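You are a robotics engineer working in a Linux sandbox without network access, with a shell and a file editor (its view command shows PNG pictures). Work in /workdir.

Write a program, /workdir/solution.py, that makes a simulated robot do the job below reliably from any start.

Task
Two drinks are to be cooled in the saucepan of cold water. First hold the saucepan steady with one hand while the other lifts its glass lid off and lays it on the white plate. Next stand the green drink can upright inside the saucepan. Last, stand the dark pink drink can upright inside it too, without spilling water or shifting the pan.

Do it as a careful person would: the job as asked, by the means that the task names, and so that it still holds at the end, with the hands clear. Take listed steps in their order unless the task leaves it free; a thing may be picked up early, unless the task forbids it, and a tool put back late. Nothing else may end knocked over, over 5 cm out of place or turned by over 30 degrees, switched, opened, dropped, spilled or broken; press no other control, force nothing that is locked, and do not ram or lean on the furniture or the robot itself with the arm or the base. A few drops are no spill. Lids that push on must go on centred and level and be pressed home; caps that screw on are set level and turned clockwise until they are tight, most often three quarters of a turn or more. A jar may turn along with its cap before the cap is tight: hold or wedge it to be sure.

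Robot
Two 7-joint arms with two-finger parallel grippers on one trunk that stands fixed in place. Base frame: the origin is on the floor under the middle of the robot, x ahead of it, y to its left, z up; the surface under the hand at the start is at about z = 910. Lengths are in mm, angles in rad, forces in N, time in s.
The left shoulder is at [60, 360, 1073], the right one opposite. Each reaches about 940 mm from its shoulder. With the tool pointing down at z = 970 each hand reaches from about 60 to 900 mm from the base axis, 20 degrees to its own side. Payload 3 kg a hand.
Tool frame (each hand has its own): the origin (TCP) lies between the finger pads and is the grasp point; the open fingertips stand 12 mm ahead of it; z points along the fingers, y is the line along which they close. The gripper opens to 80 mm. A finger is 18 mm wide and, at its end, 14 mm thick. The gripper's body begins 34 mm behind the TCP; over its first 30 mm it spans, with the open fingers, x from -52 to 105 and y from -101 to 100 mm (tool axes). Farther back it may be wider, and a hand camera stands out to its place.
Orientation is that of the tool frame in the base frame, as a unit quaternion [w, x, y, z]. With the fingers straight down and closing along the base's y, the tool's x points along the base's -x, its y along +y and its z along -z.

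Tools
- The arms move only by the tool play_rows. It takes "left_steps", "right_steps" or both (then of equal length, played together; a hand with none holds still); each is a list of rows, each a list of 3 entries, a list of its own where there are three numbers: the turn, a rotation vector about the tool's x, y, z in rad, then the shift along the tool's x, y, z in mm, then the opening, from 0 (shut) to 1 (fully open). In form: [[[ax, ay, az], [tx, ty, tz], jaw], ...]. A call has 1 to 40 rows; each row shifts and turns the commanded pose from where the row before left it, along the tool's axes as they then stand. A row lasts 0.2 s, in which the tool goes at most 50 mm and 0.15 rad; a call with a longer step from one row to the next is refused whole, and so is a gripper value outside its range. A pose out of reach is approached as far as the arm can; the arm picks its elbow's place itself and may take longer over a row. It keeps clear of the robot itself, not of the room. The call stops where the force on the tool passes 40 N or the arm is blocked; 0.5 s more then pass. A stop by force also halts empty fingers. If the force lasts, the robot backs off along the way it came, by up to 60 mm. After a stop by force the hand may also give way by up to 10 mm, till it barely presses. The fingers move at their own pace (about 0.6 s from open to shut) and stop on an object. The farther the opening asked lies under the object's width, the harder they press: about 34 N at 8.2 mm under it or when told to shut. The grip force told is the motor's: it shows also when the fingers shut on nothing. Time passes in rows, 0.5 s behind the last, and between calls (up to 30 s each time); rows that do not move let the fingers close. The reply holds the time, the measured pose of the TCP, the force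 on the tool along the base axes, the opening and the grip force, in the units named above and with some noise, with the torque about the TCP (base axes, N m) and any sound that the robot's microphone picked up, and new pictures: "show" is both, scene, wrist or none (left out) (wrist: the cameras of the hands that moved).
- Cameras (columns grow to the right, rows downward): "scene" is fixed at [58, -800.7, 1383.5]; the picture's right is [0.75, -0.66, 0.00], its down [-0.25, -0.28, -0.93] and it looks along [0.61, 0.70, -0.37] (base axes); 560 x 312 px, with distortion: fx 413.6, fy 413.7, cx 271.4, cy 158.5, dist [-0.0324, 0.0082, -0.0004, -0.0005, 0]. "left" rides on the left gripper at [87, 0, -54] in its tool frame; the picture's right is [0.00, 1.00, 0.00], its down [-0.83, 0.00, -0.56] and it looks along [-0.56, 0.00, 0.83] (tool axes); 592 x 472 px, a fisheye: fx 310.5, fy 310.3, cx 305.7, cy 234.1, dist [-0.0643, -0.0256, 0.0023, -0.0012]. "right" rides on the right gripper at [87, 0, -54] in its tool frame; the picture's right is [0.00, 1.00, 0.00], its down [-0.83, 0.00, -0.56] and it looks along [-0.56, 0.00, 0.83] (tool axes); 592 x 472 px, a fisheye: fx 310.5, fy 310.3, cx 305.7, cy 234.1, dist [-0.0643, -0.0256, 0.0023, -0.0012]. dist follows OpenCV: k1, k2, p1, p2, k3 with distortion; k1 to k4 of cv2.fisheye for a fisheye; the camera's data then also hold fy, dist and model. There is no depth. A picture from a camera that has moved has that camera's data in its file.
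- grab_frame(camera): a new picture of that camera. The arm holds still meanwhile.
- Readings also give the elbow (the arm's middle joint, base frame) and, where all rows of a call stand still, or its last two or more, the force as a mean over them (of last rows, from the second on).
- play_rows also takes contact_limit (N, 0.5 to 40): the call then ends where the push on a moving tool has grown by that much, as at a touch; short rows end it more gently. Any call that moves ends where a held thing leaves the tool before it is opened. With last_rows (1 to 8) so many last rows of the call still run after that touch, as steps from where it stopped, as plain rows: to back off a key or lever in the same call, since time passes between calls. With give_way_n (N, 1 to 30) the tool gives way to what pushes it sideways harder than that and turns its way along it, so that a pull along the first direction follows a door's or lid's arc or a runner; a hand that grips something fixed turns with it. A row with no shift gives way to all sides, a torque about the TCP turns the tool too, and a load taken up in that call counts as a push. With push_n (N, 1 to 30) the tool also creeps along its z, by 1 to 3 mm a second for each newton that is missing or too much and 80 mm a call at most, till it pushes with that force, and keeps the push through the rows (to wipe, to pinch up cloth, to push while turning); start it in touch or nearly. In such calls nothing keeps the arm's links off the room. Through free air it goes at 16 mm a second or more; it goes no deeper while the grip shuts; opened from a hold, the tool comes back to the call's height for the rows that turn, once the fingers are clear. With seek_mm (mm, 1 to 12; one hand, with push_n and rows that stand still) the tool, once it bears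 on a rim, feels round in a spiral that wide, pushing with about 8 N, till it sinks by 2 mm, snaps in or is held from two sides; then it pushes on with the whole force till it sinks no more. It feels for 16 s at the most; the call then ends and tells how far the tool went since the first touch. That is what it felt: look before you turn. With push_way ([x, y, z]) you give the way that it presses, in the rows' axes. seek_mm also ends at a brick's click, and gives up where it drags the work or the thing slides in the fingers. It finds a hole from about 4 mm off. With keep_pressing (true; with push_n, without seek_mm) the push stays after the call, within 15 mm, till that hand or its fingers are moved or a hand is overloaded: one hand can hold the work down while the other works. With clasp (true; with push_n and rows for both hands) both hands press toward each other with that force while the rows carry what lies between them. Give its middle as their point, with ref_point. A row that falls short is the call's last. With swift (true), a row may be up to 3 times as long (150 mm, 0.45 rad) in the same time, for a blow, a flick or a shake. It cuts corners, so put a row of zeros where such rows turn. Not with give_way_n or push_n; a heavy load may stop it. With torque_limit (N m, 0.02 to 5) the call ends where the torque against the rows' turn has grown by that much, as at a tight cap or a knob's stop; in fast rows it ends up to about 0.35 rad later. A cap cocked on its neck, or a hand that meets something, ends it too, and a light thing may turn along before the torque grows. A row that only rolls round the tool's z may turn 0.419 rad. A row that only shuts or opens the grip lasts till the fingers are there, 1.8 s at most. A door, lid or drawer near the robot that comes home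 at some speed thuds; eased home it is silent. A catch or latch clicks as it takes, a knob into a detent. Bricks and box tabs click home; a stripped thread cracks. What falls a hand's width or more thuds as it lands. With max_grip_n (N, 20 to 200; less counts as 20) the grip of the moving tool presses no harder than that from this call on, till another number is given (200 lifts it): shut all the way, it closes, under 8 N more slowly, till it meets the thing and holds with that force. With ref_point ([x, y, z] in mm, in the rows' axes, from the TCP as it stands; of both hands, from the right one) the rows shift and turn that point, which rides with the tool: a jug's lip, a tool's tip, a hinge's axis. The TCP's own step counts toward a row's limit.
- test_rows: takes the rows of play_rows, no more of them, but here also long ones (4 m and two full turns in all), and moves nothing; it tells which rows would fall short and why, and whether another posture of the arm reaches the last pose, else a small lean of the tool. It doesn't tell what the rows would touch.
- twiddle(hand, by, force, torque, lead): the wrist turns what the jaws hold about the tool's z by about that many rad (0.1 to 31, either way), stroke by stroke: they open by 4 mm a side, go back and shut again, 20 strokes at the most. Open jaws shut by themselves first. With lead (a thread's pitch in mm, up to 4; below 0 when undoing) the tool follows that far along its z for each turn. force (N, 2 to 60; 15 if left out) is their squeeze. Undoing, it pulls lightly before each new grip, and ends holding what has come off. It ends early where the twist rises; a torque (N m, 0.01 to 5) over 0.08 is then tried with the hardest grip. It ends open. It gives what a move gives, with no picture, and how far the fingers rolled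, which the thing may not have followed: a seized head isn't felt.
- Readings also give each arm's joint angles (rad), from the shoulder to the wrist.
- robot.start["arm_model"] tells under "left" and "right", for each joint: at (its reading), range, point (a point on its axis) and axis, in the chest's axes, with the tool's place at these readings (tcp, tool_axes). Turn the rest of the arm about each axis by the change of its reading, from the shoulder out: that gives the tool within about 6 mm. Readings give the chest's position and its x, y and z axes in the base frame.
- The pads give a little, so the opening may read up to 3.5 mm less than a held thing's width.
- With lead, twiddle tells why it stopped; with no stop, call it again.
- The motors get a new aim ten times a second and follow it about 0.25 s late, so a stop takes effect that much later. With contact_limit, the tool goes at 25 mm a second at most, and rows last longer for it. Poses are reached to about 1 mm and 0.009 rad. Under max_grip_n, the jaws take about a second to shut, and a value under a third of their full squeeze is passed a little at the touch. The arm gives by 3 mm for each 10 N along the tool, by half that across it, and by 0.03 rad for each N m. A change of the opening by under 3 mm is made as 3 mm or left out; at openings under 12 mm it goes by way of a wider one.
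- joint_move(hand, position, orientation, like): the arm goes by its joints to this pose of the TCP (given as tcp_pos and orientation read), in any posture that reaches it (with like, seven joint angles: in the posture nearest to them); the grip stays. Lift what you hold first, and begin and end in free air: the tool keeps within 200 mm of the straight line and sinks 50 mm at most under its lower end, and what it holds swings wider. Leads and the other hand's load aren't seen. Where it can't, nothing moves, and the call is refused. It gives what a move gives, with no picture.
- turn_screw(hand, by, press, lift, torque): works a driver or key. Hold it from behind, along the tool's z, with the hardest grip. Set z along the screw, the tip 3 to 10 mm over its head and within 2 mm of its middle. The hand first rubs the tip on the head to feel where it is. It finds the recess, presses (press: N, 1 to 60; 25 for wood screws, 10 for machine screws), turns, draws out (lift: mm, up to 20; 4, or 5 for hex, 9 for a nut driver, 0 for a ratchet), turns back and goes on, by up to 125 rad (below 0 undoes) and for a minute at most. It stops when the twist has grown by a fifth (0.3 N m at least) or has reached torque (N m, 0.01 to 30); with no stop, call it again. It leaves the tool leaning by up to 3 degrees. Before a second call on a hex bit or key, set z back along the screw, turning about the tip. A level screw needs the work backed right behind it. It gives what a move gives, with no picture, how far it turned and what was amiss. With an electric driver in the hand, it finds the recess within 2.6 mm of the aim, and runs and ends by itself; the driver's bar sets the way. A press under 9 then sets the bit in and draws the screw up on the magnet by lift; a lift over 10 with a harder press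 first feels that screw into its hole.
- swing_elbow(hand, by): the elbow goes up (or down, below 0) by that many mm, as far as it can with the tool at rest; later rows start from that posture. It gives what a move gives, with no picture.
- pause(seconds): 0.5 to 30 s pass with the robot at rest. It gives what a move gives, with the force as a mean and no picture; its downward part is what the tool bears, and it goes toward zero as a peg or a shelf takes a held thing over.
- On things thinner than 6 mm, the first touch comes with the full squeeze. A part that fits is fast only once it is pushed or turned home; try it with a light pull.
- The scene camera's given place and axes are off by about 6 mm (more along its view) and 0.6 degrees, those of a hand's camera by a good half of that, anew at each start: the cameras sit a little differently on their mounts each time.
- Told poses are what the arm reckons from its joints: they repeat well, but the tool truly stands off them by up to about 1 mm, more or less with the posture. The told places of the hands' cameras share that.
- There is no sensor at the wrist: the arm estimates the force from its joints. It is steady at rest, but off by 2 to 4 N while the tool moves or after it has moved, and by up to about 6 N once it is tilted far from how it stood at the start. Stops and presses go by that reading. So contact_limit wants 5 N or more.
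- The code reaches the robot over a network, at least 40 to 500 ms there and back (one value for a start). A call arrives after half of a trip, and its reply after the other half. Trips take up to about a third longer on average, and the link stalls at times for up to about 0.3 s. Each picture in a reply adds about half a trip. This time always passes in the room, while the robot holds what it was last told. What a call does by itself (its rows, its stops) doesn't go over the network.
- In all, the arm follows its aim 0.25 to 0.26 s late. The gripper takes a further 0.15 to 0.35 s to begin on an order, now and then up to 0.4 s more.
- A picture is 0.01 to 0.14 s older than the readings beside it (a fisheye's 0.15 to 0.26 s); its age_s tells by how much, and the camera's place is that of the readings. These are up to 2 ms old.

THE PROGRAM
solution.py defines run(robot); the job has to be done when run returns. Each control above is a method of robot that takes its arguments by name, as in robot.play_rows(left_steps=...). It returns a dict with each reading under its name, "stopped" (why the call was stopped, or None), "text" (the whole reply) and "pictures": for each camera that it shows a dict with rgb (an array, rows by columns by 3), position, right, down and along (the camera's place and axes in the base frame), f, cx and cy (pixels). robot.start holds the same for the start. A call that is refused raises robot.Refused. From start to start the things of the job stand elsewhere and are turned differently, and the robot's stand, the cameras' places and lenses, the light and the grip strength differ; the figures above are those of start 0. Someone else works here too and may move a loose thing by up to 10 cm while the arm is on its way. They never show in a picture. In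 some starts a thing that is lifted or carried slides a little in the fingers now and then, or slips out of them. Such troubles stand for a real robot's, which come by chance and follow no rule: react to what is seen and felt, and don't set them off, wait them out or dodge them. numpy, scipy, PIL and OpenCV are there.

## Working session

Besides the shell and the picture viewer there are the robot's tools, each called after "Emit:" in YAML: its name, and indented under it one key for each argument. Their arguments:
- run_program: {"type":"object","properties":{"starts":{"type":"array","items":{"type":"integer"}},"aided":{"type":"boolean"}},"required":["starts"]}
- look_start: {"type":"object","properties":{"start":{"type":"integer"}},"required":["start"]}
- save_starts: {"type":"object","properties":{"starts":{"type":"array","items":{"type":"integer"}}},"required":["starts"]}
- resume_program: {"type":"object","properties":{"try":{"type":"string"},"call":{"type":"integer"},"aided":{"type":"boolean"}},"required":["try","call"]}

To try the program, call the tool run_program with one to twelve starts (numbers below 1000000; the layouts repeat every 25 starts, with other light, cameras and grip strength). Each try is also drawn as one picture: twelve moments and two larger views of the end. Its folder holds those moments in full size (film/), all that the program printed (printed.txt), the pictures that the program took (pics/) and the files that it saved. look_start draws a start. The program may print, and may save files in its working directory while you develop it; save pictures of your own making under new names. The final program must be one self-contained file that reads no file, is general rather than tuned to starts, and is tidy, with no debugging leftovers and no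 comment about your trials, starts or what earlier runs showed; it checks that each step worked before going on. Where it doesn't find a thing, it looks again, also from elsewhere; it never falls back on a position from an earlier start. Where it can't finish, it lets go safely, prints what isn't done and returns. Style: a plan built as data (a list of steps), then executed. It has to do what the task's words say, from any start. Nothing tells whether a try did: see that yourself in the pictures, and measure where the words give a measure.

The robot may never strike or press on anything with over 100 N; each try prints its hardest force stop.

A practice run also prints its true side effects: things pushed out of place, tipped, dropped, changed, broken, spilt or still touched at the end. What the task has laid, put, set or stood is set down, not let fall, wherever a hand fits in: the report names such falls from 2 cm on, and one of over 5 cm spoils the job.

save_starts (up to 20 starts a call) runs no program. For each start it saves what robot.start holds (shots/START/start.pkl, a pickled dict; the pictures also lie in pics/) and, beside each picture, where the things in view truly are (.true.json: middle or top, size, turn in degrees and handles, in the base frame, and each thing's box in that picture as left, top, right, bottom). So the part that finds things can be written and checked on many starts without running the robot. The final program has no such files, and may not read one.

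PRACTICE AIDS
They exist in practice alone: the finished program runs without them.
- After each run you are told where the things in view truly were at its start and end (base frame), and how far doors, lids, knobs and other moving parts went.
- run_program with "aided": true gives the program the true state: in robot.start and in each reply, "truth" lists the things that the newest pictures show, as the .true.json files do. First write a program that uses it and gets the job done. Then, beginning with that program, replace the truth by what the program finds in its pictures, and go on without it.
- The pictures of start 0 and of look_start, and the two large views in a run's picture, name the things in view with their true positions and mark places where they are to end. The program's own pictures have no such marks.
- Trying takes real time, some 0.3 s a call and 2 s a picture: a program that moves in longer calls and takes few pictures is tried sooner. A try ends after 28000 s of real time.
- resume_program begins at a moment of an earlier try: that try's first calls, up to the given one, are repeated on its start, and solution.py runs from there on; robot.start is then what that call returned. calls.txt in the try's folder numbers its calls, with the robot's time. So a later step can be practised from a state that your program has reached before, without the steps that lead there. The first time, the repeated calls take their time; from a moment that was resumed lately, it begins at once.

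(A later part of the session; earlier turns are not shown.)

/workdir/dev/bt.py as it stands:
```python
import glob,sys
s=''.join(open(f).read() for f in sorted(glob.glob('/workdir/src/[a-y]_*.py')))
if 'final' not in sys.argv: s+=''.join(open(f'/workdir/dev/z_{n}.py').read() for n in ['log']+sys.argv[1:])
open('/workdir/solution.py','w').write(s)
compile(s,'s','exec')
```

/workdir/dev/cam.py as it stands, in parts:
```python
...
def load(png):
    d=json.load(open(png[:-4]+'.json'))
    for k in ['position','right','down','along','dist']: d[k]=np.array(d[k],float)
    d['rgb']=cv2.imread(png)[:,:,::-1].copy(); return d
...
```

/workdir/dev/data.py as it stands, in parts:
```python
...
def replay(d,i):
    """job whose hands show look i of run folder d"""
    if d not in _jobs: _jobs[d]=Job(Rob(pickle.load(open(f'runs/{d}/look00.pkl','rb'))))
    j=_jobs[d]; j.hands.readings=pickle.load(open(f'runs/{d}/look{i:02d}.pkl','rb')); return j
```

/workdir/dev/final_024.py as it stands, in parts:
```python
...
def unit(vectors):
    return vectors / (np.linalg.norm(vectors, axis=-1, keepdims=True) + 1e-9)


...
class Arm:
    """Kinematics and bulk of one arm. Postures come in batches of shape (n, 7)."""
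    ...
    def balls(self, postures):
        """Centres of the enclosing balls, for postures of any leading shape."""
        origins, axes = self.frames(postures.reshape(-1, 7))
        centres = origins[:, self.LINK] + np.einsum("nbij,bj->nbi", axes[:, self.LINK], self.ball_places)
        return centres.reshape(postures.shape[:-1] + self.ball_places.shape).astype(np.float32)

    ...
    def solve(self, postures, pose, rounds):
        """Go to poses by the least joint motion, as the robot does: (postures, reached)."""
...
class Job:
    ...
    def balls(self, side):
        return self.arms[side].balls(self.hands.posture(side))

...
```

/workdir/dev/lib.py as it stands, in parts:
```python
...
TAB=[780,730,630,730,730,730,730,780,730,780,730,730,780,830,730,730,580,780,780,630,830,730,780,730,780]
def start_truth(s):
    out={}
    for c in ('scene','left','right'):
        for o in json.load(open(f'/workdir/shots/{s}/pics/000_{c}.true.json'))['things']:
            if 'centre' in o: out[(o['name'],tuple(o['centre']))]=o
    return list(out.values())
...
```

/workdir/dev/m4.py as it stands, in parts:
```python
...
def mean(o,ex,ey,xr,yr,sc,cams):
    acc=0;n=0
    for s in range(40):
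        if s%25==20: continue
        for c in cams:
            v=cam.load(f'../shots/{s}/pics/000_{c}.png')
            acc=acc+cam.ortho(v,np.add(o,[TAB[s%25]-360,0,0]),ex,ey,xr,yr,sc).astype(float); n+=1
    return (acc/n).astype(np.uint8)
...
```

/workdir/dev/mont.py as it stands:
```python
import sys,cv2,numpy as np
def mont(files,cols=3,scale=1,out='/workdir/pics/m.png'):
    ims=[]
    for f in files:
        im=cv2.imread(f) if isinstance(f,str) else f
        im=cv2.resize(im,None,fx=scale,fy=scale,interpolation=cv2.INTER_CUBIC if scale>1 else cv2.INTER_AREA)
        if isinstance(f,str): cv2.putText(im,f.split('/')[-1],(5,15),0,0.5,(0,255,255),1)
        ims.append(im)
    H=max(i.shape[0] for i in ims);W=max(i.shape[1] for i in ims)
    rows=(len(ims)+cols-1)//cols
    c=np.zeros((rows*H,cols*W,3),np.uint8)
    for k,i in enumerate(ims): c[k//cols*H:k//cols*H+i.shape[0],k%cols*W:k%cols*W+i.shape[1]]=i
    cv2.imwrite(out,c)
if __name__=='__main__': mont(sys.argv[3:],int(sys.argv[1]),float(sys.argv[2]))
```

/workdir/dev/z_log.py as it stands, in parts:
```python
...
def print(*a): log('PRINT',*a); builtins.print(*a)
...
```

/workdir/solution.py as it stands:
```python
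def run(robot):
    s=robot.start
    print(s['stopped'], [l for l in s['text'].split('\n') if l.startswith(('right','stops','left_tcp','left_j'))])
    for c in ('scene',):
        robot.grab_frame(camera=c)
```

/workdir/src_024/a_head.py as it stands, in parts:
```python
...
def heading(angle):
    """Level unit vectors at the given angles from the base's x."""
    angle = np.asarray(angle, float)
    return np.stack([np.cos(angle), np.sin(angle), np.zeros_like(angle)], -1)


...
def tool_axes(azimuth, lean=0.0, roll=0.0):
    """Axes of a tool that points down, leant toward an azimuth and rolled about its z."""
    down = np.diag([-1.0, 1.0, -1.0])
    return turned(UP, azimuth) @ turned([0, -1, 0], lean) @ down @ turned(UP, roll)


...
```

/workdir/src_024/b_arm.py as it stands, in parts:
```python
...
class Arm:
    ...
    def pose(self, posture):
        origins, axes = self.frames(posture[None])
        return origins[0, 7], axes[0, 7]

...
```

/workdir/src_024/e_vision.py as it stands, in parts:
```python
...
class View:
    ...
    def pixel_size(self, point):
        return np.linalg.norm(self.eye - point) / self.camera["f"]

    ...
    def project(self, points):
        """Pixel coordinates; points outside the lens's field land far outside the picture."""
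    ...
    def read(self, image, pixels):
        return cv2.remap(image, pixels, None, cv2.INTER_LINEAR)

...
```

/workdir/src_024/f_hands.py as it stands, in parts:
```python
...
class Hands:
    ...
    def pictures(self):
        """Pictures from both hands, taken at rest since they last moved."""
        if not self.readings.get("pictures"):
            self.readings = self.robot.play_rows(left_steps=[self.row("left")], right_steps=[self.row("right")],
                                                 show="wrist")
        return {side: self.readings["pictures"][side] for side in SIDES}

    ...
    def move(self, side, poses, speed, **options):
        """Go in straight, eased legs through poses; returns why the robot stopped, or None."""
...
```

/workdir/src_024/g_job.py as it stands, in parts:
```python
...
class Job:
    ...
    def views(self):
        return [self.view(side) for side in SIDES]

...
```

Emit:
resume_program:
  try: "024_start505010"
  call: 16

```text
start 505010: the program ran to its end; ended at 36 s after 1 calls; force stops 0; side effects: none; picture: runs/027_start505010/film.png
truly, at the start (base frame, mm): saucepan middle [355.0, -146.0, 959.0], turned 165.0 degrees; saucepan lid middle [436.0, -167.0, 1025.0], turned 165.0 degrees; greasy plate middle [491.0, 316.0, 920.0], turned 7.0 degrees; drink can middle [659.0, 106.0, 977.0], turned -87.0 degrees; drink can middle [865.0, 74.0, 977.0], turned 41.0 degrees; dishwasher tablet middle [730.0, -241.0, 917.0], turned 90.0 degrees; dishwasher tablet middle [730.0, -181.0, 917.0], turned 115.0 degrees; dishwasher tablet middle [730.0, -121.0, 917.0], turned 140.0 degrees
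truly, at the end (base frame, mm): saucepan middle [355.0, -146.0, 959.0], turned 165.0 degrees; saucepan lid middle [436.0, -167.0, 1025.0], turned 165.0 degrees; greasy plate middle [491.0, 316.0, 920.0], turned 7.0 degrees; drink can middle [659.0, 106.0, 977.0], turned -87.0 degrees; saucepan top [436.0, -167.0, 915.0], turned 165.0 degrees; drink can middle [865.0, 74.0, 977.0], turned 41.0 degrees
truly, parts that move: tap spout turns from 0 (shut) to 60 (open) degrees: 0 at the start, 0 to 0 on the way, 0 at the end
None ['left_tcp_pos: [599.1, 360.7, 1354.4]', 'left_joint angles: [0.147, 0.059, -0.159, 1.255, 0.01, 1.829, 0.234]', 'right_tcp_pos: [543.3, -392.1, 1384.9]', 'right_orientation: [0.072, -0.245, 0.966, -0.044]', 'right_contact_force: [0.4, 0.7, 0.0]', 'right_wrist_torque: [-0.26, 0.02, 0.01]', 'right_width: 80.0', 'right_grasp_force: 0.0', 'right_joint angles: [0.01, -0.216, -0.047, 1.536, -0.054, 1.66, -0.543]', 'right_elbow: [72.1, -364.0, 1399.0]']
```

```bash
cd /workdir; P=runs/024_start505010/pics; python3 - <<'E'
import sys; sys.path.insert(0,'dev')
from mont import mont
import cv2,numpy as np
P='runs/024_start505010/pics/'
g=lambda f:(255*(cv2.imread(f)/255.)**0.55).astype(np.uint8)
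mont([g(P+'023_right.png'),g(P+'036_right.png'),g(P+'003_right.png'),g(P+'011_right.png')],2,1.1)
E
```

```text
(no output)
```

View /workdir/pics/m.png

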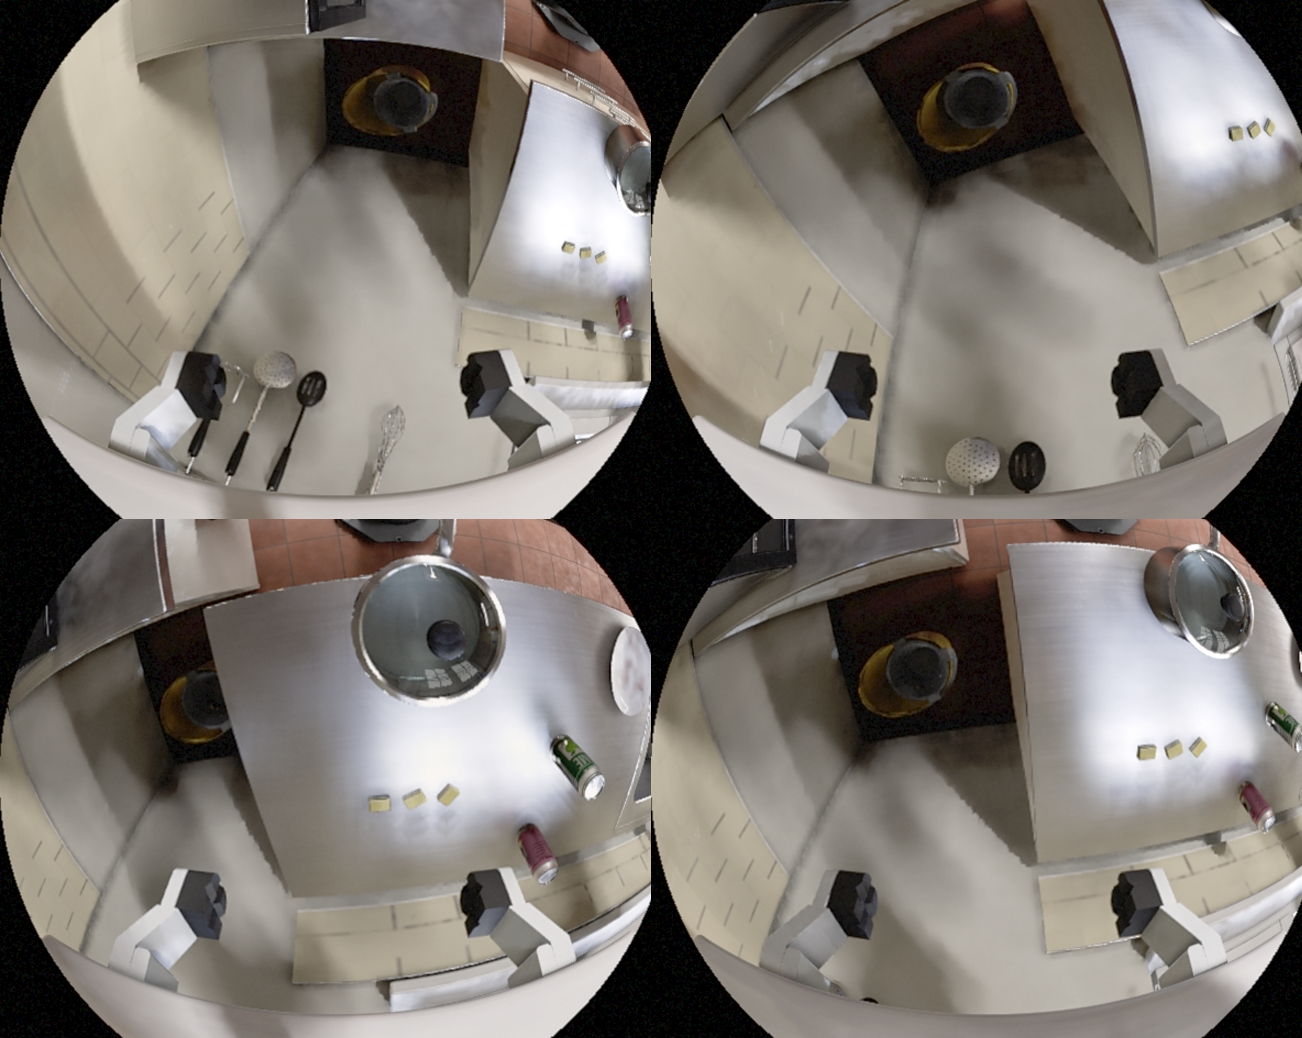

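```bash
cd /workdir; cat > dev/z_room.py <<'E'

def run(robot):
    job=Job(Log(robot)); h=job.hands
    def look(side,pos,az,lean,roll=0):
        r=h.move(side,[(np.array(pos,float),tool_axes(az,lean,roll))],120); print(side,r,h.pose(side)[0],h.pose(side)[1][:,2]); h.pictures()
    look('right',(500,-250,1300),-1.2,0.3)
    look('right',(480,-400,1330),-1.7,1.1)
    look('right',(350,-350,1330),-1.9,1.1)
    look('right',(500,-250,1300),-1.2,0.3)
    look('right',(500,-250,1300),0,0.3)
    look('right',(650,-250,1380),0,1.2)
    look('right',(500,-300,1300),0,0.0)
    look('left',(500,250,1300),1.2,0.3)
    look('left',(480,400,1330),1.6,1.1)
E
python3 dev/bt.py room
```

```text
(no output)
```

Emit:
run_program:
  starts: [505010]
  aided: true

```text
start 505010: the program ran to its end; ended at 36 s after 18 calls; force stops 0; side effects: none; picture: runs/028_start505010/film.png
truly, at the start (base frame, mm): saucepan middle [355.0, -146.0, 959.0], turned 165.0 degrees; saucepan lid middle [436.0, -167.0, 1025.0], turned 165.0 degrees; greasy plate middle [491.0, 316.0, 920.0], turned 7.0 degrees; drink can middle [659.0, 106.0, 977.0], turned -87.0 degrees; drink can middle [865.0, 74.0, 977.0], turned 41.0 degrees; dishwasher tablet middle [730.0, -241.0, 917.0], turned 90.0 degrees; dishwasher tablet middle [730.0, -181.0, 917.0], turned 115.0 degrees; dishwasher tablet middle [730.0, -121.0, 917.0], turned 140.0 degrees
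truly, at the end (base frame, mm): saucepan middle [355.0, -146.0, 959.0], turned 165.0 degrees; saucepan lid middle [436.0, -167.0, 1025.0], turned 165.0 degrees; greasy plate middle [491.0, 316.0, 920.0], turned 7.0 degrees; drink can middle [659.0, 106.0, 977.0], turned -87.0 degrees; saucepan top [436.0, -167.0, 915.0], turned 165.0 degrees; drink can middle [865.0, 74.0, 977.0], turned 41.0 degrees
right None [ 500.3 -250.3 1299.4] [ 0.1 -0.3 -1. ]
right None [ 479.4 -399.5 1330.2] [-0.1 -0.9 -0.5]
right None [ 349.9 -349.9 1329.4] [-0.3 -0.8 -0.4]
right None [ 500.  -250.6 1300.9] [ 0.1 -0.3 -1. ]
right None [ 500.  -249.8 1299.9] [ 0.3 -0.  -1. ]
right None [ 650.  -249.7 1379.1] [ 0.9 -0.  -0.4]
right None [ 499.8 -300.8 1300.5] [ 0. -0. -1.]
left None [ 500.2  250.6 1299.8] [ 0.1  0.3 -1. ]
left None [ 479.   400.8 1330.4] [-0.   0.9 -0.5]
```

```bash
cd /workdir; cp dev/final_024.py solution.py; ls runs/028_start505010 ; python3 - <<'E'
import sys; sys.path.insert(0,'dev')
from mont import mont
import cv2,numpy as np,pickle,glob
F=sorted(glob.glob('runs/028_start505010/**/look*.pkl',recursive=True))
g=lambda i,s:(255*(pickle.load(open(F[i],'rb'))['pictures'][s]['rgb'][...,::-1]/255.)**0.6).astype(np.uint8)
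mont([g(2,'right'),g(3,'right'),g(6,'right'),g(9,'left')],2,1.0)
E
```

```text
calls.txt
film
film.png
log.txt
look00.pkl
look01.pkl
look02.pkl
look03.pkl
look04.pkl
look05.pkl
look06.pkl
look07.pkl
look08.pkl
look09.pkl
pics
printed.txt
solution.py
```

View /workdir/pics/m.png

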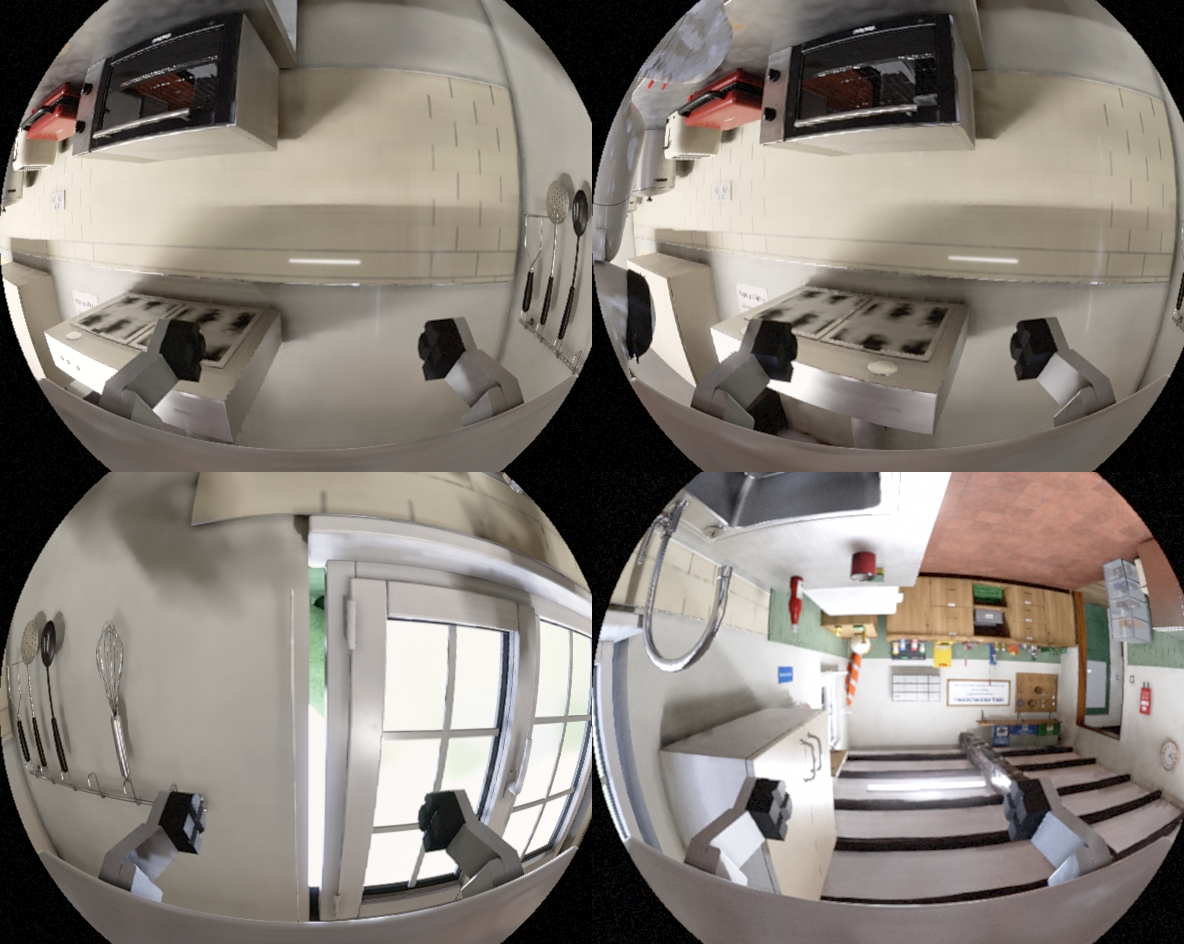

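```bash
cd /workdir; cat > dev/w40.py <<'E'
import sys; sys.path.insert(0,'/workdir/dev')
import numpy as np,pickle,glob,cv2
from final_024 import *
np.set_printoptions(precision=0,suppress=True,linewidth=200)
F=[pickle.load(open(f,'rb')) for f in sorted(glob.glob('runs/028_start505010/look*.pkl'))]
def ray(i,s,u,v):
    p=F[i]['pictures'][s]; K=np.array([[p['f'],0,p['cx']],[0,p['fy'],p['cy']],[0,0,1]])
    x,y=cv2.fisheye.undistortPoints(np.array([[[u,v]]],float),K,np.array(p['dist']))[0,0]
    return np.array(p['position']),unit(x*np.array(p['right'])+y*np.array(p['down'])+np.array(p['along']))
def tri(*R):
    A=sum(np.eye(3)-np.outer(d,d) for o,d in R); b=sum((np.eye(3)-np.outer(d,d))@o for o,d in R); x=np.linalg.solve(A,b)
    return x,[round(np.linalg.norm(np.cross(x-o,d))) for o,d in R]
print('front bottom',tri(ray(2,'right',225,405),ray(3,'right',346,402)))
print('front top',tri(ray(2,'right',235,443),ray(3,'right',343,432)))
print('back bottom',tri(ray(2,'right',280,308),ray(3,'right',376,303)))
print('oven top front',tri(ray(2,'right',236,124),ray(3,'right',364,122)))
arm=Arm('right',F[0]); q=np.array([-0.305, -0.405, -0.239, 1.414, -0.239, 1.766, -0.649]); B=arm.balls(q)
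for i in range(13,22): print(i,B[i],Arm.RADII[i])
# cabinet: back-bottom corner lies on the wall
edge=380
o,d=ray(9,'left',70,278); x=o+d*(edge+622-o[0])/d[0]; print('cab back bottom',x)
o,d=ray(9,'left',178,280); y=o+d*(x[1]-o[1])/d[1]; print('cab front bottom',y)
E
python3 dev/w40.py; cat dev/tplan.py | head -60; cat dev/lib.py | head -60
```

```text
front bottom (array([ 309., -680., 1611.]), [4, 4])
front top (array([ 310., -685., 1708.]), [4, 4])
back bottom (array([  298., -1179.,  1612.]), [1, 1])
oven top front (array([ 303., -815., 1147.]), [1, 1])
13 [ 246. -426. 1621.] 36.0
14 [ 287. -464. 1656.] 52.0
15 [ 242. -524. 1665.] 56.0
16 [ 272. -550. 1686.] 52.0
17 [ 299. -564. 1728.] 50.0
18 [ 309. -579. 1682.] 48.0
19 [ 321. -595. 1631.] 47.0
20 [ 325. -540. 1599.] 30.0
21 [ 323. -659. 1636.] 30.0
cab back bottom [1002.  824. 1439.]
cab front bottom [ 699.  824. 1425.]
exec(open('/workdir/dev/lib.py').read())
for s in map(int,sys.argv[1:]):
    st,w=true_world(s); arms={h:Arm(h,st) for h in SIDES}; rng=np.random.default_rng(0); t=time.time(); m=f'{s:2d}'
    try:
        h,tr=plan_uncovering(w,arms,rng); g=ball_gap(arms[tr.side].balls(tr.track),Arm.RADII,arms[h.side].balls(h.track[0]),Arm.RADII).min(); m+=f' hold {descr(h)} lid {descr(tr)} gap{g:.0f}'
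    except Trouble as e: m+=' NOLID'
    w.things['lid']=Thing(w.places_for('lid')[0])
    for c in CANS:
        try: mo=plan_move(w,arms,c,rng); w.things[c]=Thing(mo.place); m+=' | '+descr(mo)
        except AttributeError as e: m+=' | NONE'
    print(m.replace(' sl0','').replace(' sl-0',''),'%.0fs'%(time.time()-t),flush=True)
import glob, json, pickle, time, sys
exec(compile(''.join(open(f).read() for f in sorted(glob.glob('/workdir/src/[a-y]_*.py'))),'sol','exec'))
np.set_printoptions(precision=2,suppress=True,linewidth=170)
TAB=[780,730,630,730,730,730,730,780,730,780,730,730,780,830,730,730,580,780,780,630,830,730,780,730,780]
def start_truth(s):
    out={}
    for c in ('scene','left','right'):
        for o in json.load(open(f'/workdir/shots/{s}/pics/000_{c}.true.json'))['things']:
            if 'centre' in o: out[(o['name'],tuple(o['centre']))]=o
    return list(out.values())
def true_world(s):
    import cam
    st=pickle.load(open(f'/workdir/shots/{s}/start.pkl','rb')); w=World(); cans=[]
    for o in start_truth(s):
        f=np.array([*o['centre'][:2],o.get('foot_top_z',[0])[0]])
        if o['name']=='saucepan lid': w.things['lid']=Thing(f); w.things['pan']=Thing(at_height(f,910),np.radians(o['yaw']))
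        if o['name']=='greasy plate': w.things['plate']=Thing(f)
        if o['name']=='drink can':
            g=0
            for p in st['pictures'].values():
                uv=cam.project(p,f+np.random.uniform([-15,-15,15],[15,15,100],(200,3))).astype(int); H,W=p['rgb'].shape[:2]
                px=p['rgb'][uv[:,1].clip(0,H-1),uv[:,0].clip(0,W-1)].astype(float); g+=(px[:,1]-px[:,0]).mean()
            cans.append((g,f))
    w.inward=heading(np.pi/4 if s%25==20 else 0.); w.edge=TAB[s%25]-360
    cans.sort(key=lambda c:-c[0]); w.things['green can']=Thing(cans[0][1]); w.things['pink can']=Thing(cans[1][1])
    return st,w
def descr(m):
    R=m.poses['grasp'][1]
    return f"{m.side[0]} c{m.cost:.1f} lean{np.degrees(np.arccos(-R[2,2])):.0f} sl{np.degrees(np.arcsin(R[2,1])):.0f} cam{R[2,0]:.1f}"+(f" h{m.poses['via'][0][2]:.0f}" if 'via' in m.poses else '')
```

```bash
cd /workdir; python3 - <<'E'
import json,glob
F=sorted(glob.glob('runs/024_start510019/pics/*_left.json'))
print(' | '.join(f"{f[-13:-10]} L{[round(v) for v in json.load(open(f))['position']]} R{[round(v) for v in json.load(open(f.replace('left','right')))['position']]}".replace(', ',',') for f in F[10:]))
E
cat dev/slips.py | head -30; python3 - <<'E'
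exec(open('/workdir/dev/lib.py').read())
for s in range(25):
    T=[o for o in start_truth(s) if 'tablet' in o['name']]
    inw=heading(np.pi/4 if s==20 else 0.); al=np.cross(UP,inw)
    o=T[0]; k=((o['yaw']-(45 if s==20 else 0))-90)%360/25
    print(s,'edge',TAB[s]-360,'t0',round(np.dot(o['centre'],al)-60*k),end='; ')
print(T[0])
E
```

```text
050 L[627,232,1175] R[290,-411,1378] | 053 L[644,230,1095] R[290,-411,1378] | 056 L[677,230,1032] R[290,-411,1378] | 059 L[678,230,1032] R[290,-411,1378] | 062 L[678,228,1060] R[290,-411,1378] | 068 L[550,122,1162] R[290,-411,1378] | 072 L[607,130,1312] R[290,-411,1378] | 077 L[671,54,1246] R[587,-170,1369] | 080 L[668,38,1090] R[587,-170,1369] | 092 L[361,248,1339] R[326,-410,1433] | 095 L[472,120,1363] R[325,-409,1433] | 099 L[679,124,1262] R[454,-235,1290] | 101 L[677,98,1091] R[454,-234,1290] | 110 L[605,101,1261] R[454,-235,1290] | 112 L[449,158,1397] R[454,-235,1290] | 116 L[558,14,1250] R[374,-387,1267] | 118 L[570,26,1091] R[374,-387,1267] | 126 L[645,165,1110] R[374,-387,1267] | 130 L[412,109,1408] R[374,-387,1267] | 135 L[444,65,1197] R[303,-489,1334] | 137 L[453,60,1118] R[303,-489,1334] | 139 L[468,52,1050] R[303,-489,1334] | 143 L[469,52,1050] R[303,-489,1334] | 145 L[468,54,1078] R[303,-489,1334] | 154 L[394,232,1334] R[317,-410,1371] | 156 L[393,64,1366] R[316,-410,1371] | 161 L[360,432,1365] R[535,-16,1259] | 168 L[316,379,1387] R[317,-335,1321] | 173 L[535,16,1264] R[401,-192,1370] | 175 L[535,-14,1091] R[401,-192,1370] | 183 L[578,105,1263] R[401,-192,1370] | 186 L[418,188,1429] R[401,-192,1370] | 191 L[594,8,1245] R[270,-320,1402] | 193 L[592,21,1089] R[270,-320,1402] | 201 L[590,165,1102] R[270,-320,1402] | 204 L[588,186,1376] R[270,-320,1402] | 209 L[462,-6,1187] R[315,-403,1392] | 211 L[477,-5,1108] R[315,-403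,1392] | 213 L[499,-4,1042] R[315,-403,1392] | 216 L[499,-4,1042] R[315,-403,1392] | 218 L[499,-5,1069] R[315,-403,1392] | 222 L[427,-123,1171] R[315,-404,1392] | 228 L[413,-98,1186] R[315,-403,1392] | 232 L[625,74,1154] R[413,-388,1422] | 235 L[646,62,1066] R[413,-388,1422] | 237 L[687,43,1012] R[413,-388,1422] | 240 L[686,43,1012] R[413,-388,1422] | 242 L[686,44,1040] R[413,-388,1422] | 245 L[392,-53,1187] R[413,-388,1422] | 252 L[367,-11,1153] R[413,-388,1422] | 256 L[309,212,1314] R[494,-226,1346]
import glob,re,sys
for f in sorted(glob.glob('runs/%s*/log.txt'%sys.argv[1])):
    L=open(f).read().split('\n'); plan=''; cur=[]
    def flush():
        t=' '.join(cur)
        ws=[float(x) for x in re.findall(r'w([\d.]+)/',t)]; ss=[float(x) for x in re.findall(r's(-?[\d.]+)',t)]
        if len(ws)>1 and (min(ws)<ws[0]-2 or max(ss+[0])>3): print(f.split('/')[1][:3],f.split('start')[1].split('/')[0],plan0,t)
    for l in L:
        if l.startswith('PLAN'): plan=' '.join(re.findall(r'(lid|green|pink)[^/]*?(lean\w+)',l.split('/')[-1])[0]) if re.search('(lid|green|pink)[^/]*lean',l.split('/')[-1]) else ''
        m=re.match(r'\s+([\d.]+) (\w+) (\w) \[(.*?)\] F \[(.*?)\] w ([\d.]+) ([\d.]+)(.*)',l)
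        if m:
            t,who,h,p,F,w,g,rest=m.groups(); z=float(p.split(',')[2])
            if who=='grip':
                if cur: flush(); cur=[]
                if 30<float(w)<70: cur=[f'w{w}/{float(g):.0f}']; z0=z; plan0=plan
            elif cur: cur.append(f"{who[0]}{z-z0:+.0f} w{float(w):.0f}/{float(g):.0f}"+('!' if 'STOP' in rest else ''))
        elif l.startswith('SLIDE') and cur: cur.append('s'+l.split()[1])
0 edge 420 t0 -290; 1 edge 370 t0 -241; 2 edge 270 t0 -440; 3 edge 370 t0 -241; Traceback (most recent call last):
  File "<stdin>", line 5, in <module>
IndexError: list index out of range
```

```bash
cd /workdir; P=runs/024_start510019/pics; python3 dev/mont.py 4 0.62 $P/062_left.png $P/068_left.png $P/072_left.png $P/095_left.png $P/110_left.png $P/126_left.png $P/143_left.png $P/145_left.png $P/154_right.png $P/156_left.png $P/161_right.png $P/186_right.png
```

```text
(no output)
```

View /workdir/pics/m.png

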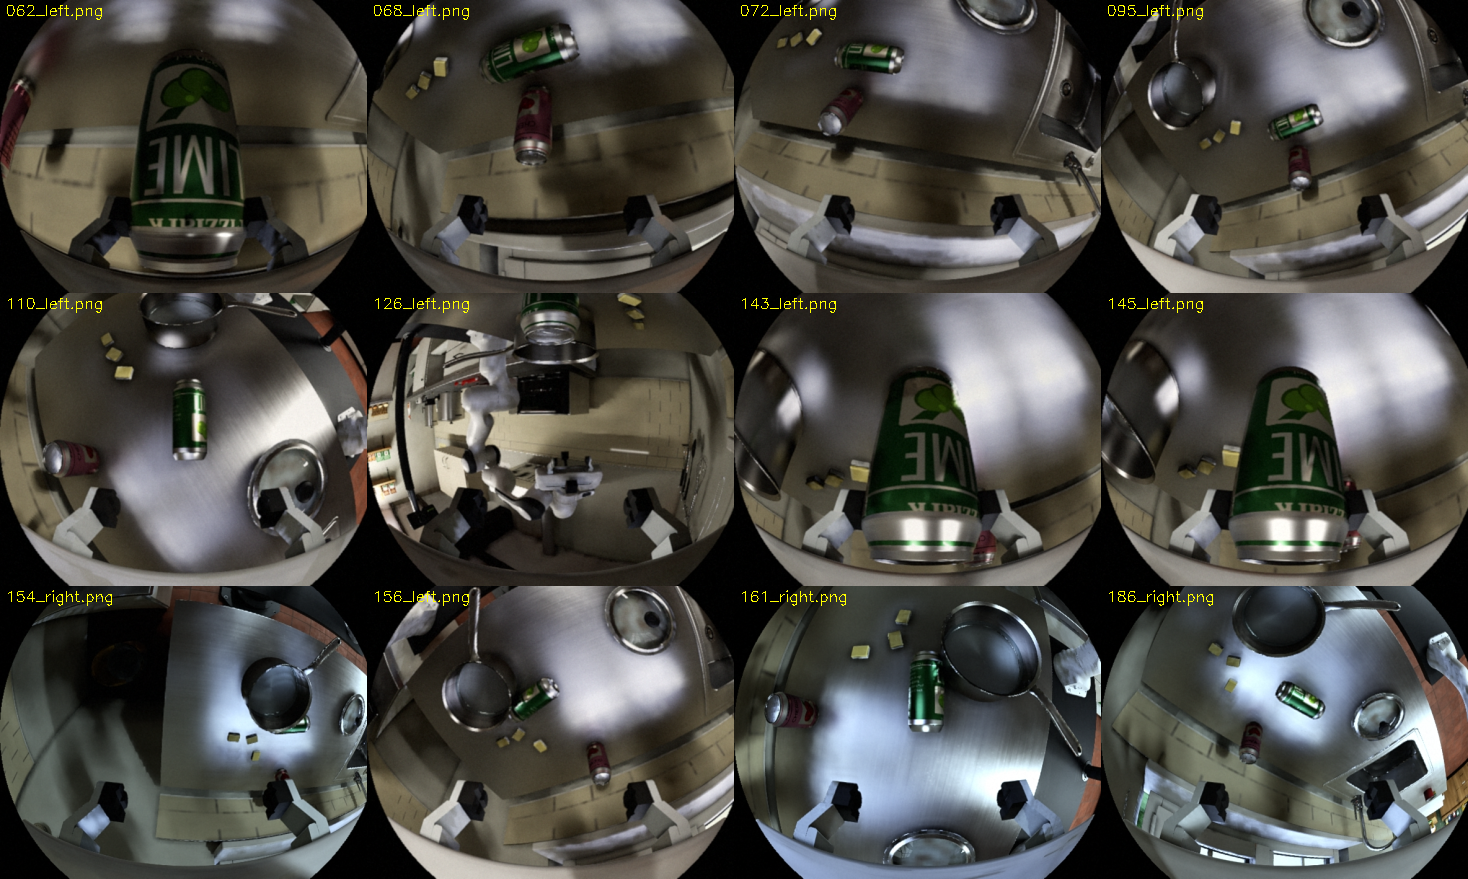

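```bash
cd /workdir; nproc; for d in $(ls runs | cut -c1-3 | sort -u); do echo -n "$d:$(ls -d runs/${d}_* | wc -l)/$(ls runs/${d}_*/look*.pkl 2>/dev/null | wc -l) "; done; echo; cat dev/data3.py dev/z_lay.py dev/z_truth.py | head -120; python3 - <<'E'
import pickle,glob
o=pickle.load(open('/workdir/runs/028_start505010/look00.pkl','rb'))
print([t for t in o['truth'] if 'tablet' in t['name']][0])
seen=set()
for f in sorted(glob.glob('/workdir/runs/*/look00.pkl')):
    k=f.split('/')[3][:3]
    if k in seen: continue
    seen.add(k); print(k,'truth' in pickle.load(open(f,'rb')),end='; ')
E
ls shots | wc -l
```

```text
2
002:1/0 004:1/32 005:12/287 006:2/4 007:1/44 008:6/231 009:4/0 010:8/211 011:12/326 012:12/444 013:1/0 014:2/73 015:6/235 016:4/306 017:6/419 018:12/409 019:10/281 020:12/351 021:3/222 022:3/229 023:12/0 024:12/0 025:1/0 026:1/0 027:1/0 028:1/10 
exec(open('/workdir/dev/data2.py').read())
def fallen_looks():
    for d in sorted(glob.glob('runs/01[4567]_*')):
        d=os.path.basename(d); cur=None; done=set()
        for line in open(f'runs/{d}/log.txt'):
            w=line.split()
            if line.startswith('TRUE'): cur=(w[2]+' can',float(w[-3])) if float(w[-2])>45 else None; who='find'; k=0
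            elif line.startswith('LOOK'):
                who='find'
                if w[2]=='aim': k=k+1 if cur else 0; who='aim%d'%k
            else: continue
            i=int(w[1])
            if not cur or i in done: continue
            done.add(i); j=replay(d,i)
            C=[o for o in j.hands.readings['truth'] if o['name']=='drink can' and o['tilt']>45]
            if d=='015_start9' and cur[0]=='pink can': C=[o for o in C if o['centre'][1]<200]
            if not C: continue
            o=C[0]; y=max(np.radians(o['yaw'])+np.array([-1,1])*np.pi/2,key=lambda y:np.cos(y-cur[1]))
            yield d,i,who,j,cur[0],np.array([*o['centre'][:2],910,y])
    for i in range(23,60,4): yield '012_start1022',i,'find',replay('012_start1022',i),'pink can',np.array([918,-344,910,1.82-np.pi])
def crop(v,im,s,R=95):
    k=0.55/v.pixel_size(s[:3]+29*UP)*0+v.pixel_size(s[:3]+29*UP)/0.7; p=v.project(s[:3]+29*UP); n=int(R/0.7)
    return cv2.warpAffine(im,np.float32([[k,0,n-k*p[0]],[0,k,n-k*p[1]]]),(2*n,2*n),flags=cv2.INTER_CUBIC)

# practice fixture: lays cans gently on their sides
TRUE_FALLEN={}; CROSS=False
def _true_things(job,word):
    job.hands.pictures(); return [o for o in job.hands.readings['truth'] if word in o['name']]
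def _note(job,name,yaw):
    job.watch(min(SIDES,key=lambda s:level_distance(job.arms[s].shoulder,job.world.things[name].foot)),job.world.things[name].foot)
    o=min(_true_things(job,'drink can'),key=lambda o:level_distance(np.array(o['centre']),job.world.things[name].foot))
    job.world.things[name]=Thing(at_height(np.array(o['centre'],float),910),yaw,o['tilt']>45); log('TRUE',_n[0]-1,name,o['centre'],'%.3f'%yaw,o['tilt'],o['yaw'])
def _after(mo):
    a=mo.poses['down'][1]@mo.poses['grasp'][1].T@heading(mo.origin.yaw); y=mo.poses['down'][1][:,1]
    a=a-y*(a@y); return Thing(mo.place,bearing(a),a[2]<0.5)
def lay(job,name,rng,longest=2):
    w,H=job.world,job.hands; f=w.things[name].foot; tabs=np.array([o['centre'] for o in job.tablets]+[[0,0,0]],float)
    sh=min((a.shoulder for a in job.arms.values()),key=lambda p:level_distance(p,f))
    for trial in range(300):
        y=bearing(f-sh)+rng.choice([-1.57,1.57])+rng.normal(0,.3) if CROSS else rng.uniform(-np.pi,np.pi); c=f+40*heading(bearing(sh-f))+rng.uniform(-20,100)*heading(y)+rng.normal(0,30)*heading(y+1.57)
        sp=c+29*UP+np.array([-40,0,40])[:,None]*heading(y)
        if not(w.thing_gap(w.others(name),sp).min()>45 and w.depth(sp).max()<WALL_DEPTH-45 and w.depth(sp).min()>80 and level_distance(tabs,c).min()>100): continue
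        t=Thing(c,y,True); chain=[]
        try:
            while t.fallen and len(chain)<longest: chain.append(plan_move(w.supposing(name,t),job.arms,name,rng)); t=_after(chain[-1])
        except AttributeError: continue
        if not t.fallen and not any(m.rolls for m in chain) and min(level_distance(tabs,m.place).min() for m in chain)>100: break
    w.places_for=lambda n:np.array([t.foot]); job.line_up=lambda *a:0
    job.move(name); del w.places_for, job.line_up
    for mo in chain[::-1]:
        job.watch(OTHER[mo.side],mo.place,mo.track); job.travel(mo.side,mo.track[-1])
        p,R=mo.poses['down']; H.go(mo.side,[(p-70*R[:,2],R)]); H.go(mo.side,[(p,R)],25,contact_limit=9); H.grip(mo.side,0,max_grip_n=45)
        H.go(mo.side,mo.through(*CARRY[::-1]),40); H.lower(mo.side,mo.poses['grasp']); job.release(mo.side,mo.through('near','hover'))
        a=heading(mo.origin.yaw); yv=mo.poses['grasp'][1][:,1]
        w.things[name]=replace(mo.origin); _note(job,name,bearing(a-yv*(a@yv)))

import pickle, time, traceback
np.set_printoptions(precision=1,suppress=True,linewidth=200)
_n=[0]
import builtins
def print(*a): builtins.print(*a,file=open('log.txt','a'))
def _look(self,tag,cams=("scene","left","right")):
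    r=self.robot.start
    if cams:
        rows={h+'_steps':[[[0,0,0],[0,0,0],self.hands.opening[h]/80]] for h in SIDES if h in cams}
        r=self.hands.readings=self.robot.play_rows(**rows,show='both' if 'scene' in cams else 'wrist')
    pickle.dump(dict(r,tag=tag),open(f'look{_n[0]:02d}.pkl','wb')); _n[0]+=1
    w=self.world; cans=[]; msg=''
    for o in r['truth']:
        if 'foot_top_z' not in o: continue
        f=np.array([*o['centre'][:2],o['foot_top_z'][0]])
        if 'tablet' not in o['name']: msg+=f" {o['name'][-5:]}{f}y{o['yaw']:.0f}t{o['tilt']}"
        if o['name']=='saucepan lid': w.things['lid']=Thing(f)
        if o['name']=='saucepan': y=np.radians(o['yaw']); w.things['pan']=Thing(f-83*heading(y),y)
        if o['name']=='greasy plate': w.things['plate']=Thing(f)
        if o['name']=='drink can': cans.append(f)
        if 'tablet' in o['name'] and w.edge is None:
            w.inward=heading(np.pi/4 if f[1]>200 else 0.); w.edge=f@w.inward-360
    print('LOOK',_n[0]-1,tag,list(r['pictures']),msg)
    if not cams:
        if w.edge is None: w.inward=heading(0.);w.edge=370
        def green(f):
            g=0
            for p in r['pictures'].values():
                uv=project(p,f+np.random.uniform([-15,-15,15],[15,15,100],(200,3))).astype(int); H,W=p['rgb'].shape[:2]
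                px=p['rgb'][uv[:,1].clip(0,H-1),uv[:,0].clip(0,W-1)].astype(float); g+=(px[:,1]-px[:,0]).mean()
            return -g
        cans.sort(key=green)
        for n,f in zip(CANS,cans): w.things[n]=Thing(f)
    elif len(cans)==2:
        d=[[level_distance(w.things[n].foot,f) for f in cans] for n in CANS]
        if min(d[0][1],d[1][0])<min(d[0][0],d[1][1]): cans=cans[::-1]
        for n,f in zip(CANS,cans): w.things[n]=Thing(f)
    elif cans and tag.endswith('can'): w.things[tag.split(' ',1)[1]]=Thing(cans[0])
Job.look=_look
class Log:
    def __init__(s,r): s.r=r; s.start=r.start; s.Refused=r.Refused
    def __getattr__(s,n):
        def f(**k):
            o=getattr(s.r,n)(**k); h=k.get('hand') or ('left' if 'left_steps' in k else 'right')
            if 'show' not in k and 'time_s' in o: print(f"  {o['time_s']} {n} {h}",o[h+'_tcp_pos'],'F',o[h+'_contact_force'],'w',o[h+'_width'],o[h+'_grasp_force'],'oF',o[OTHER[h]+'_contact_force'],('dq %.2f'%np.abs(np.subtract(k['like'],o[h+'_joint angles'])).max()) if 'like' in k else '',(o['stopped'] or '').split('; the commanded')[0],{a:b for a,b in o.items() if a not in s.start and not any(x in a for x in ('allow','mean','stopped'))} or '')
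            return o
        return f
def run(robot):
    j=Job(Log(robot))
    try: j.run()
    except Exception: traceback.print_exc(file=__import__('sys').stdout); j.look('fail'); robot.pause(seconds=2); j.look('fail')
{'name': 'dishwasher tablet', 'centre': [730.0, -241.0, 917.0], 'size': [36.0, 26.0, 15.0], 'yaw': 90.0, 'tilt': 0, 'foot_top_z': [910.0, 925.0]}
004 True; 005 True; 006 True; 007 True; 008 True; 010 True; 011 True; 012 False; 014 True; 015 True; 016 True; 017 True; 018 False; 019 False; 020 False; 021 True; 022 True; 028 True; 40
```

```bash
cd /workdir; cat dev/data2.py | head -40; cat dev/z_recover.py dev/ed.py dev/ck.sh; cat > dev/w41.py <<'E'
exec(open('/workdir/dev/data2.py').read())
from mont import mont
# top-down crops round true tablets
ims=[]
for d,i,s in [('011_start3',1,'right'),('028_start505010',1,'right')]:
    pass
D=sorted(glob.glob('runs/011_*'))
for d in D[:12]:
    d=os.path.basename(d); best=None
    for i in range(0,20,2):
        try: j=replay(d,i)
        except Exception as e: continue
        T=[o for o in j.hands.readings['truth'] if 'tablet' in o['name']]
        if not T: continue
        c=np.mean([o['centre'] for o in T],0)
        for v in j.views():
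            if v.read(v.free,v.project(c[None,None]))[0,0]>0.9:
                b=v.pixel_size(c)/unit(v.eye-c)[2]
                if best is None or b<best[0]: best=(b,v,c)
    if best:
        b,v,c=best; p=v.project(c); k=0.9/v.pixel_size(c)
        ims.append(cv2.warpAffine(v.camera['rgb'][...,::-1].copy(),np.float32([[1/k,0,120-p[0]/k],[0,1/k,120-p[1]/k]]),(240,240),flags=cv2.INTER_CUBIC)); print(d,round(b,2),end='; ')
mont(ims,6)
E
cd /workdir; PYTHONPATH=dev python3 dev/w41.py
```

```text
exec(open('/workdir/dev/data.py').read())
import re,os
def looks(d):
    """(index, caller, job, true things, held, load balls) for each look of an aided run"""
    T={}; seen=set()
    for line in open(f'runs/{d}/log.txt'):
        if not line.startswith('LOOK'): continue
        i=int(line.split()[1]); who=line.split()[2]
        if i in seen: continue
        seen.add(i)
        est={n:np.array([float(x) for x in re.search(n[:3]+r'\((-?\d+),(-?\d+)',line.lower()).groups()]+[910.]) for n in CANS}
        j=replay(d,i); r=j.hands.readings
        if not T: truths=[pickle.load(open(f'runs/{d}/look{k:02d}.pkl','rb')).get('truth') or [] for k in range(i)]
        else: truths=[]
        for o in sum(truths,[])+list(r.get('truth') or []):
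            if 'foot_top_z' not in o: continue
            p=np.array([*o['centre'][:2],o['foot_top_z'][0]]); y=np.radians(o['yaw'])
            if o['name']=='saucepan lid': T['lid']=Thing(p)
            if o['name']=='saucepan': T['pan']=Thing(p-83*heading(y),y)
            if o['name']=='greasy plate': T['plate']=Thing(p)
            if o['name']=='drink can':
                T[min(CANS,key=lambda n:level_distance(est[n],p)) if p[2]<925 else 'carried']=Thing(p)
        held={}; load=((),())
        for h in SIDES:
            w=r[h+'_width']
            if 14<w<29: held[h]='pan'
            if 36<w<43: held[h]='lid'; load=balls_of('lid',T['lid'].foot)
            if 55<w<61:
                held[h]=CANS[0] if level_distance(est[CANS[0]],T['pan'].foot)>70 else CANS[1]; load=balls_of(held[h],T['carried'].foot)
        yield i,who,j,{k:replace(v) for k,v in T.items() if k!='carried'},held,load
def aided(pat='0*'):
    return [os.path.basename(d) for d in sorted(glob.glob('runs/'+pat)) if os.path.exists(d+'/log.txt') and os.path.exists(d+'/look00.pkl') and 'LOOK' in open(d+'/log.txt').read() and pickle.load(open(d+'/look00.pkl','rb')).get('truth')]
def hidden_views(j,load):
    V=j.views()
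    for v in V: v.hide_balls(*load)
    return V

def _run(robot):
    job=Job(robot); job.tablets=_true_things(job,'tablet'); perform(job,PLAN[0]); rng=np.random.default_rng(int(robot.start['left_tcp_pos'][0]*10)); w=job.world
    job.tablets+=_true_things(job,'tablet')
    # fixture: one put-back of the lid, then the lid laid off the plate's middle
    calls=[0]
    def line_up(motion,slide):
        calls[0]+=1
        if calls[0]==1: raise Trouble('FIXTURE put-back')
        Job.line_up(job,motion,slide)
        if calls[0]==2:
            by=rng.choice([45,70,110])*heading(bearing(job.arms[motion.side].shoulder-motion.place)+rng.uniform(-1.5,1.5))
            motion.shift(('above',)+LEAVE,by); job.hands.go(motion.side,motion.through('above')); log('FIXTURE off',by)
    job.line_up=line_up
    print('LID',perform(job,PLAN[1])); del job.line_up
    for name,step in zip(CANS,PLAN[2:]):
        f=w.things[name].foot
        try: lay(job,name,rng)
        except Trouble as e: print('FIXTURE',e); job.let_go(); w.__dict__.pop('places_for',0); job.__dict__.pop('line_up',0)
        w.things[name]=Thing(f,lost=True); log('FIXTURE laid')
        print(name,perform(job,step))
    perform(job,PLAN[4])
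def sub(f,a,b):
    f='/workdir/src/'+f
    s=open(f).read(); assert s.count(a)==1,(f,a,s.count(a)); open(f,'w').write(s.replace(a,b))
for d in runs/$1_*; do echo "== $d $(grep SLIDE $d/log.txt | awk '{printf "%s ",$2}') | maxdq $(grep -o 'dq [0-9.]*' $d/log.txt | sort -k2 -n | tail -1) | maxerr $(grep -oE '\)(MOVED)?e[0-9]+' $d/log.txt | sed 's/.*e//' | sort -n | tail -1)"; grep -E "BAD|REFUSED|MOVED|FORESEE|reach|CRASH|, False," $d/log.txt | cut -c1-200 | head -${2:-4};  grep STOP $d/log.txt | grep -v -E "lower|sink" | cut -c1-170; doneTraceback (most recent call last):
  File "/workdir/dev/w41.py", line 1, in <module>
    exec(open('/workdir/dev/data2.py').read())
    ~~~~^^^^^^^^^^^^^^^^^^^^^^^^^^^^^^^^^^^^^^
  File "<string>", line 1, in <module>
  File "<string>", line 1, in <module>
  File "<string>", line 2, in <module>
  File "sol", line 14, in <module>
    if not T: continue
    ^^
ModuleNotFoundError: No module named 'cv2'
```

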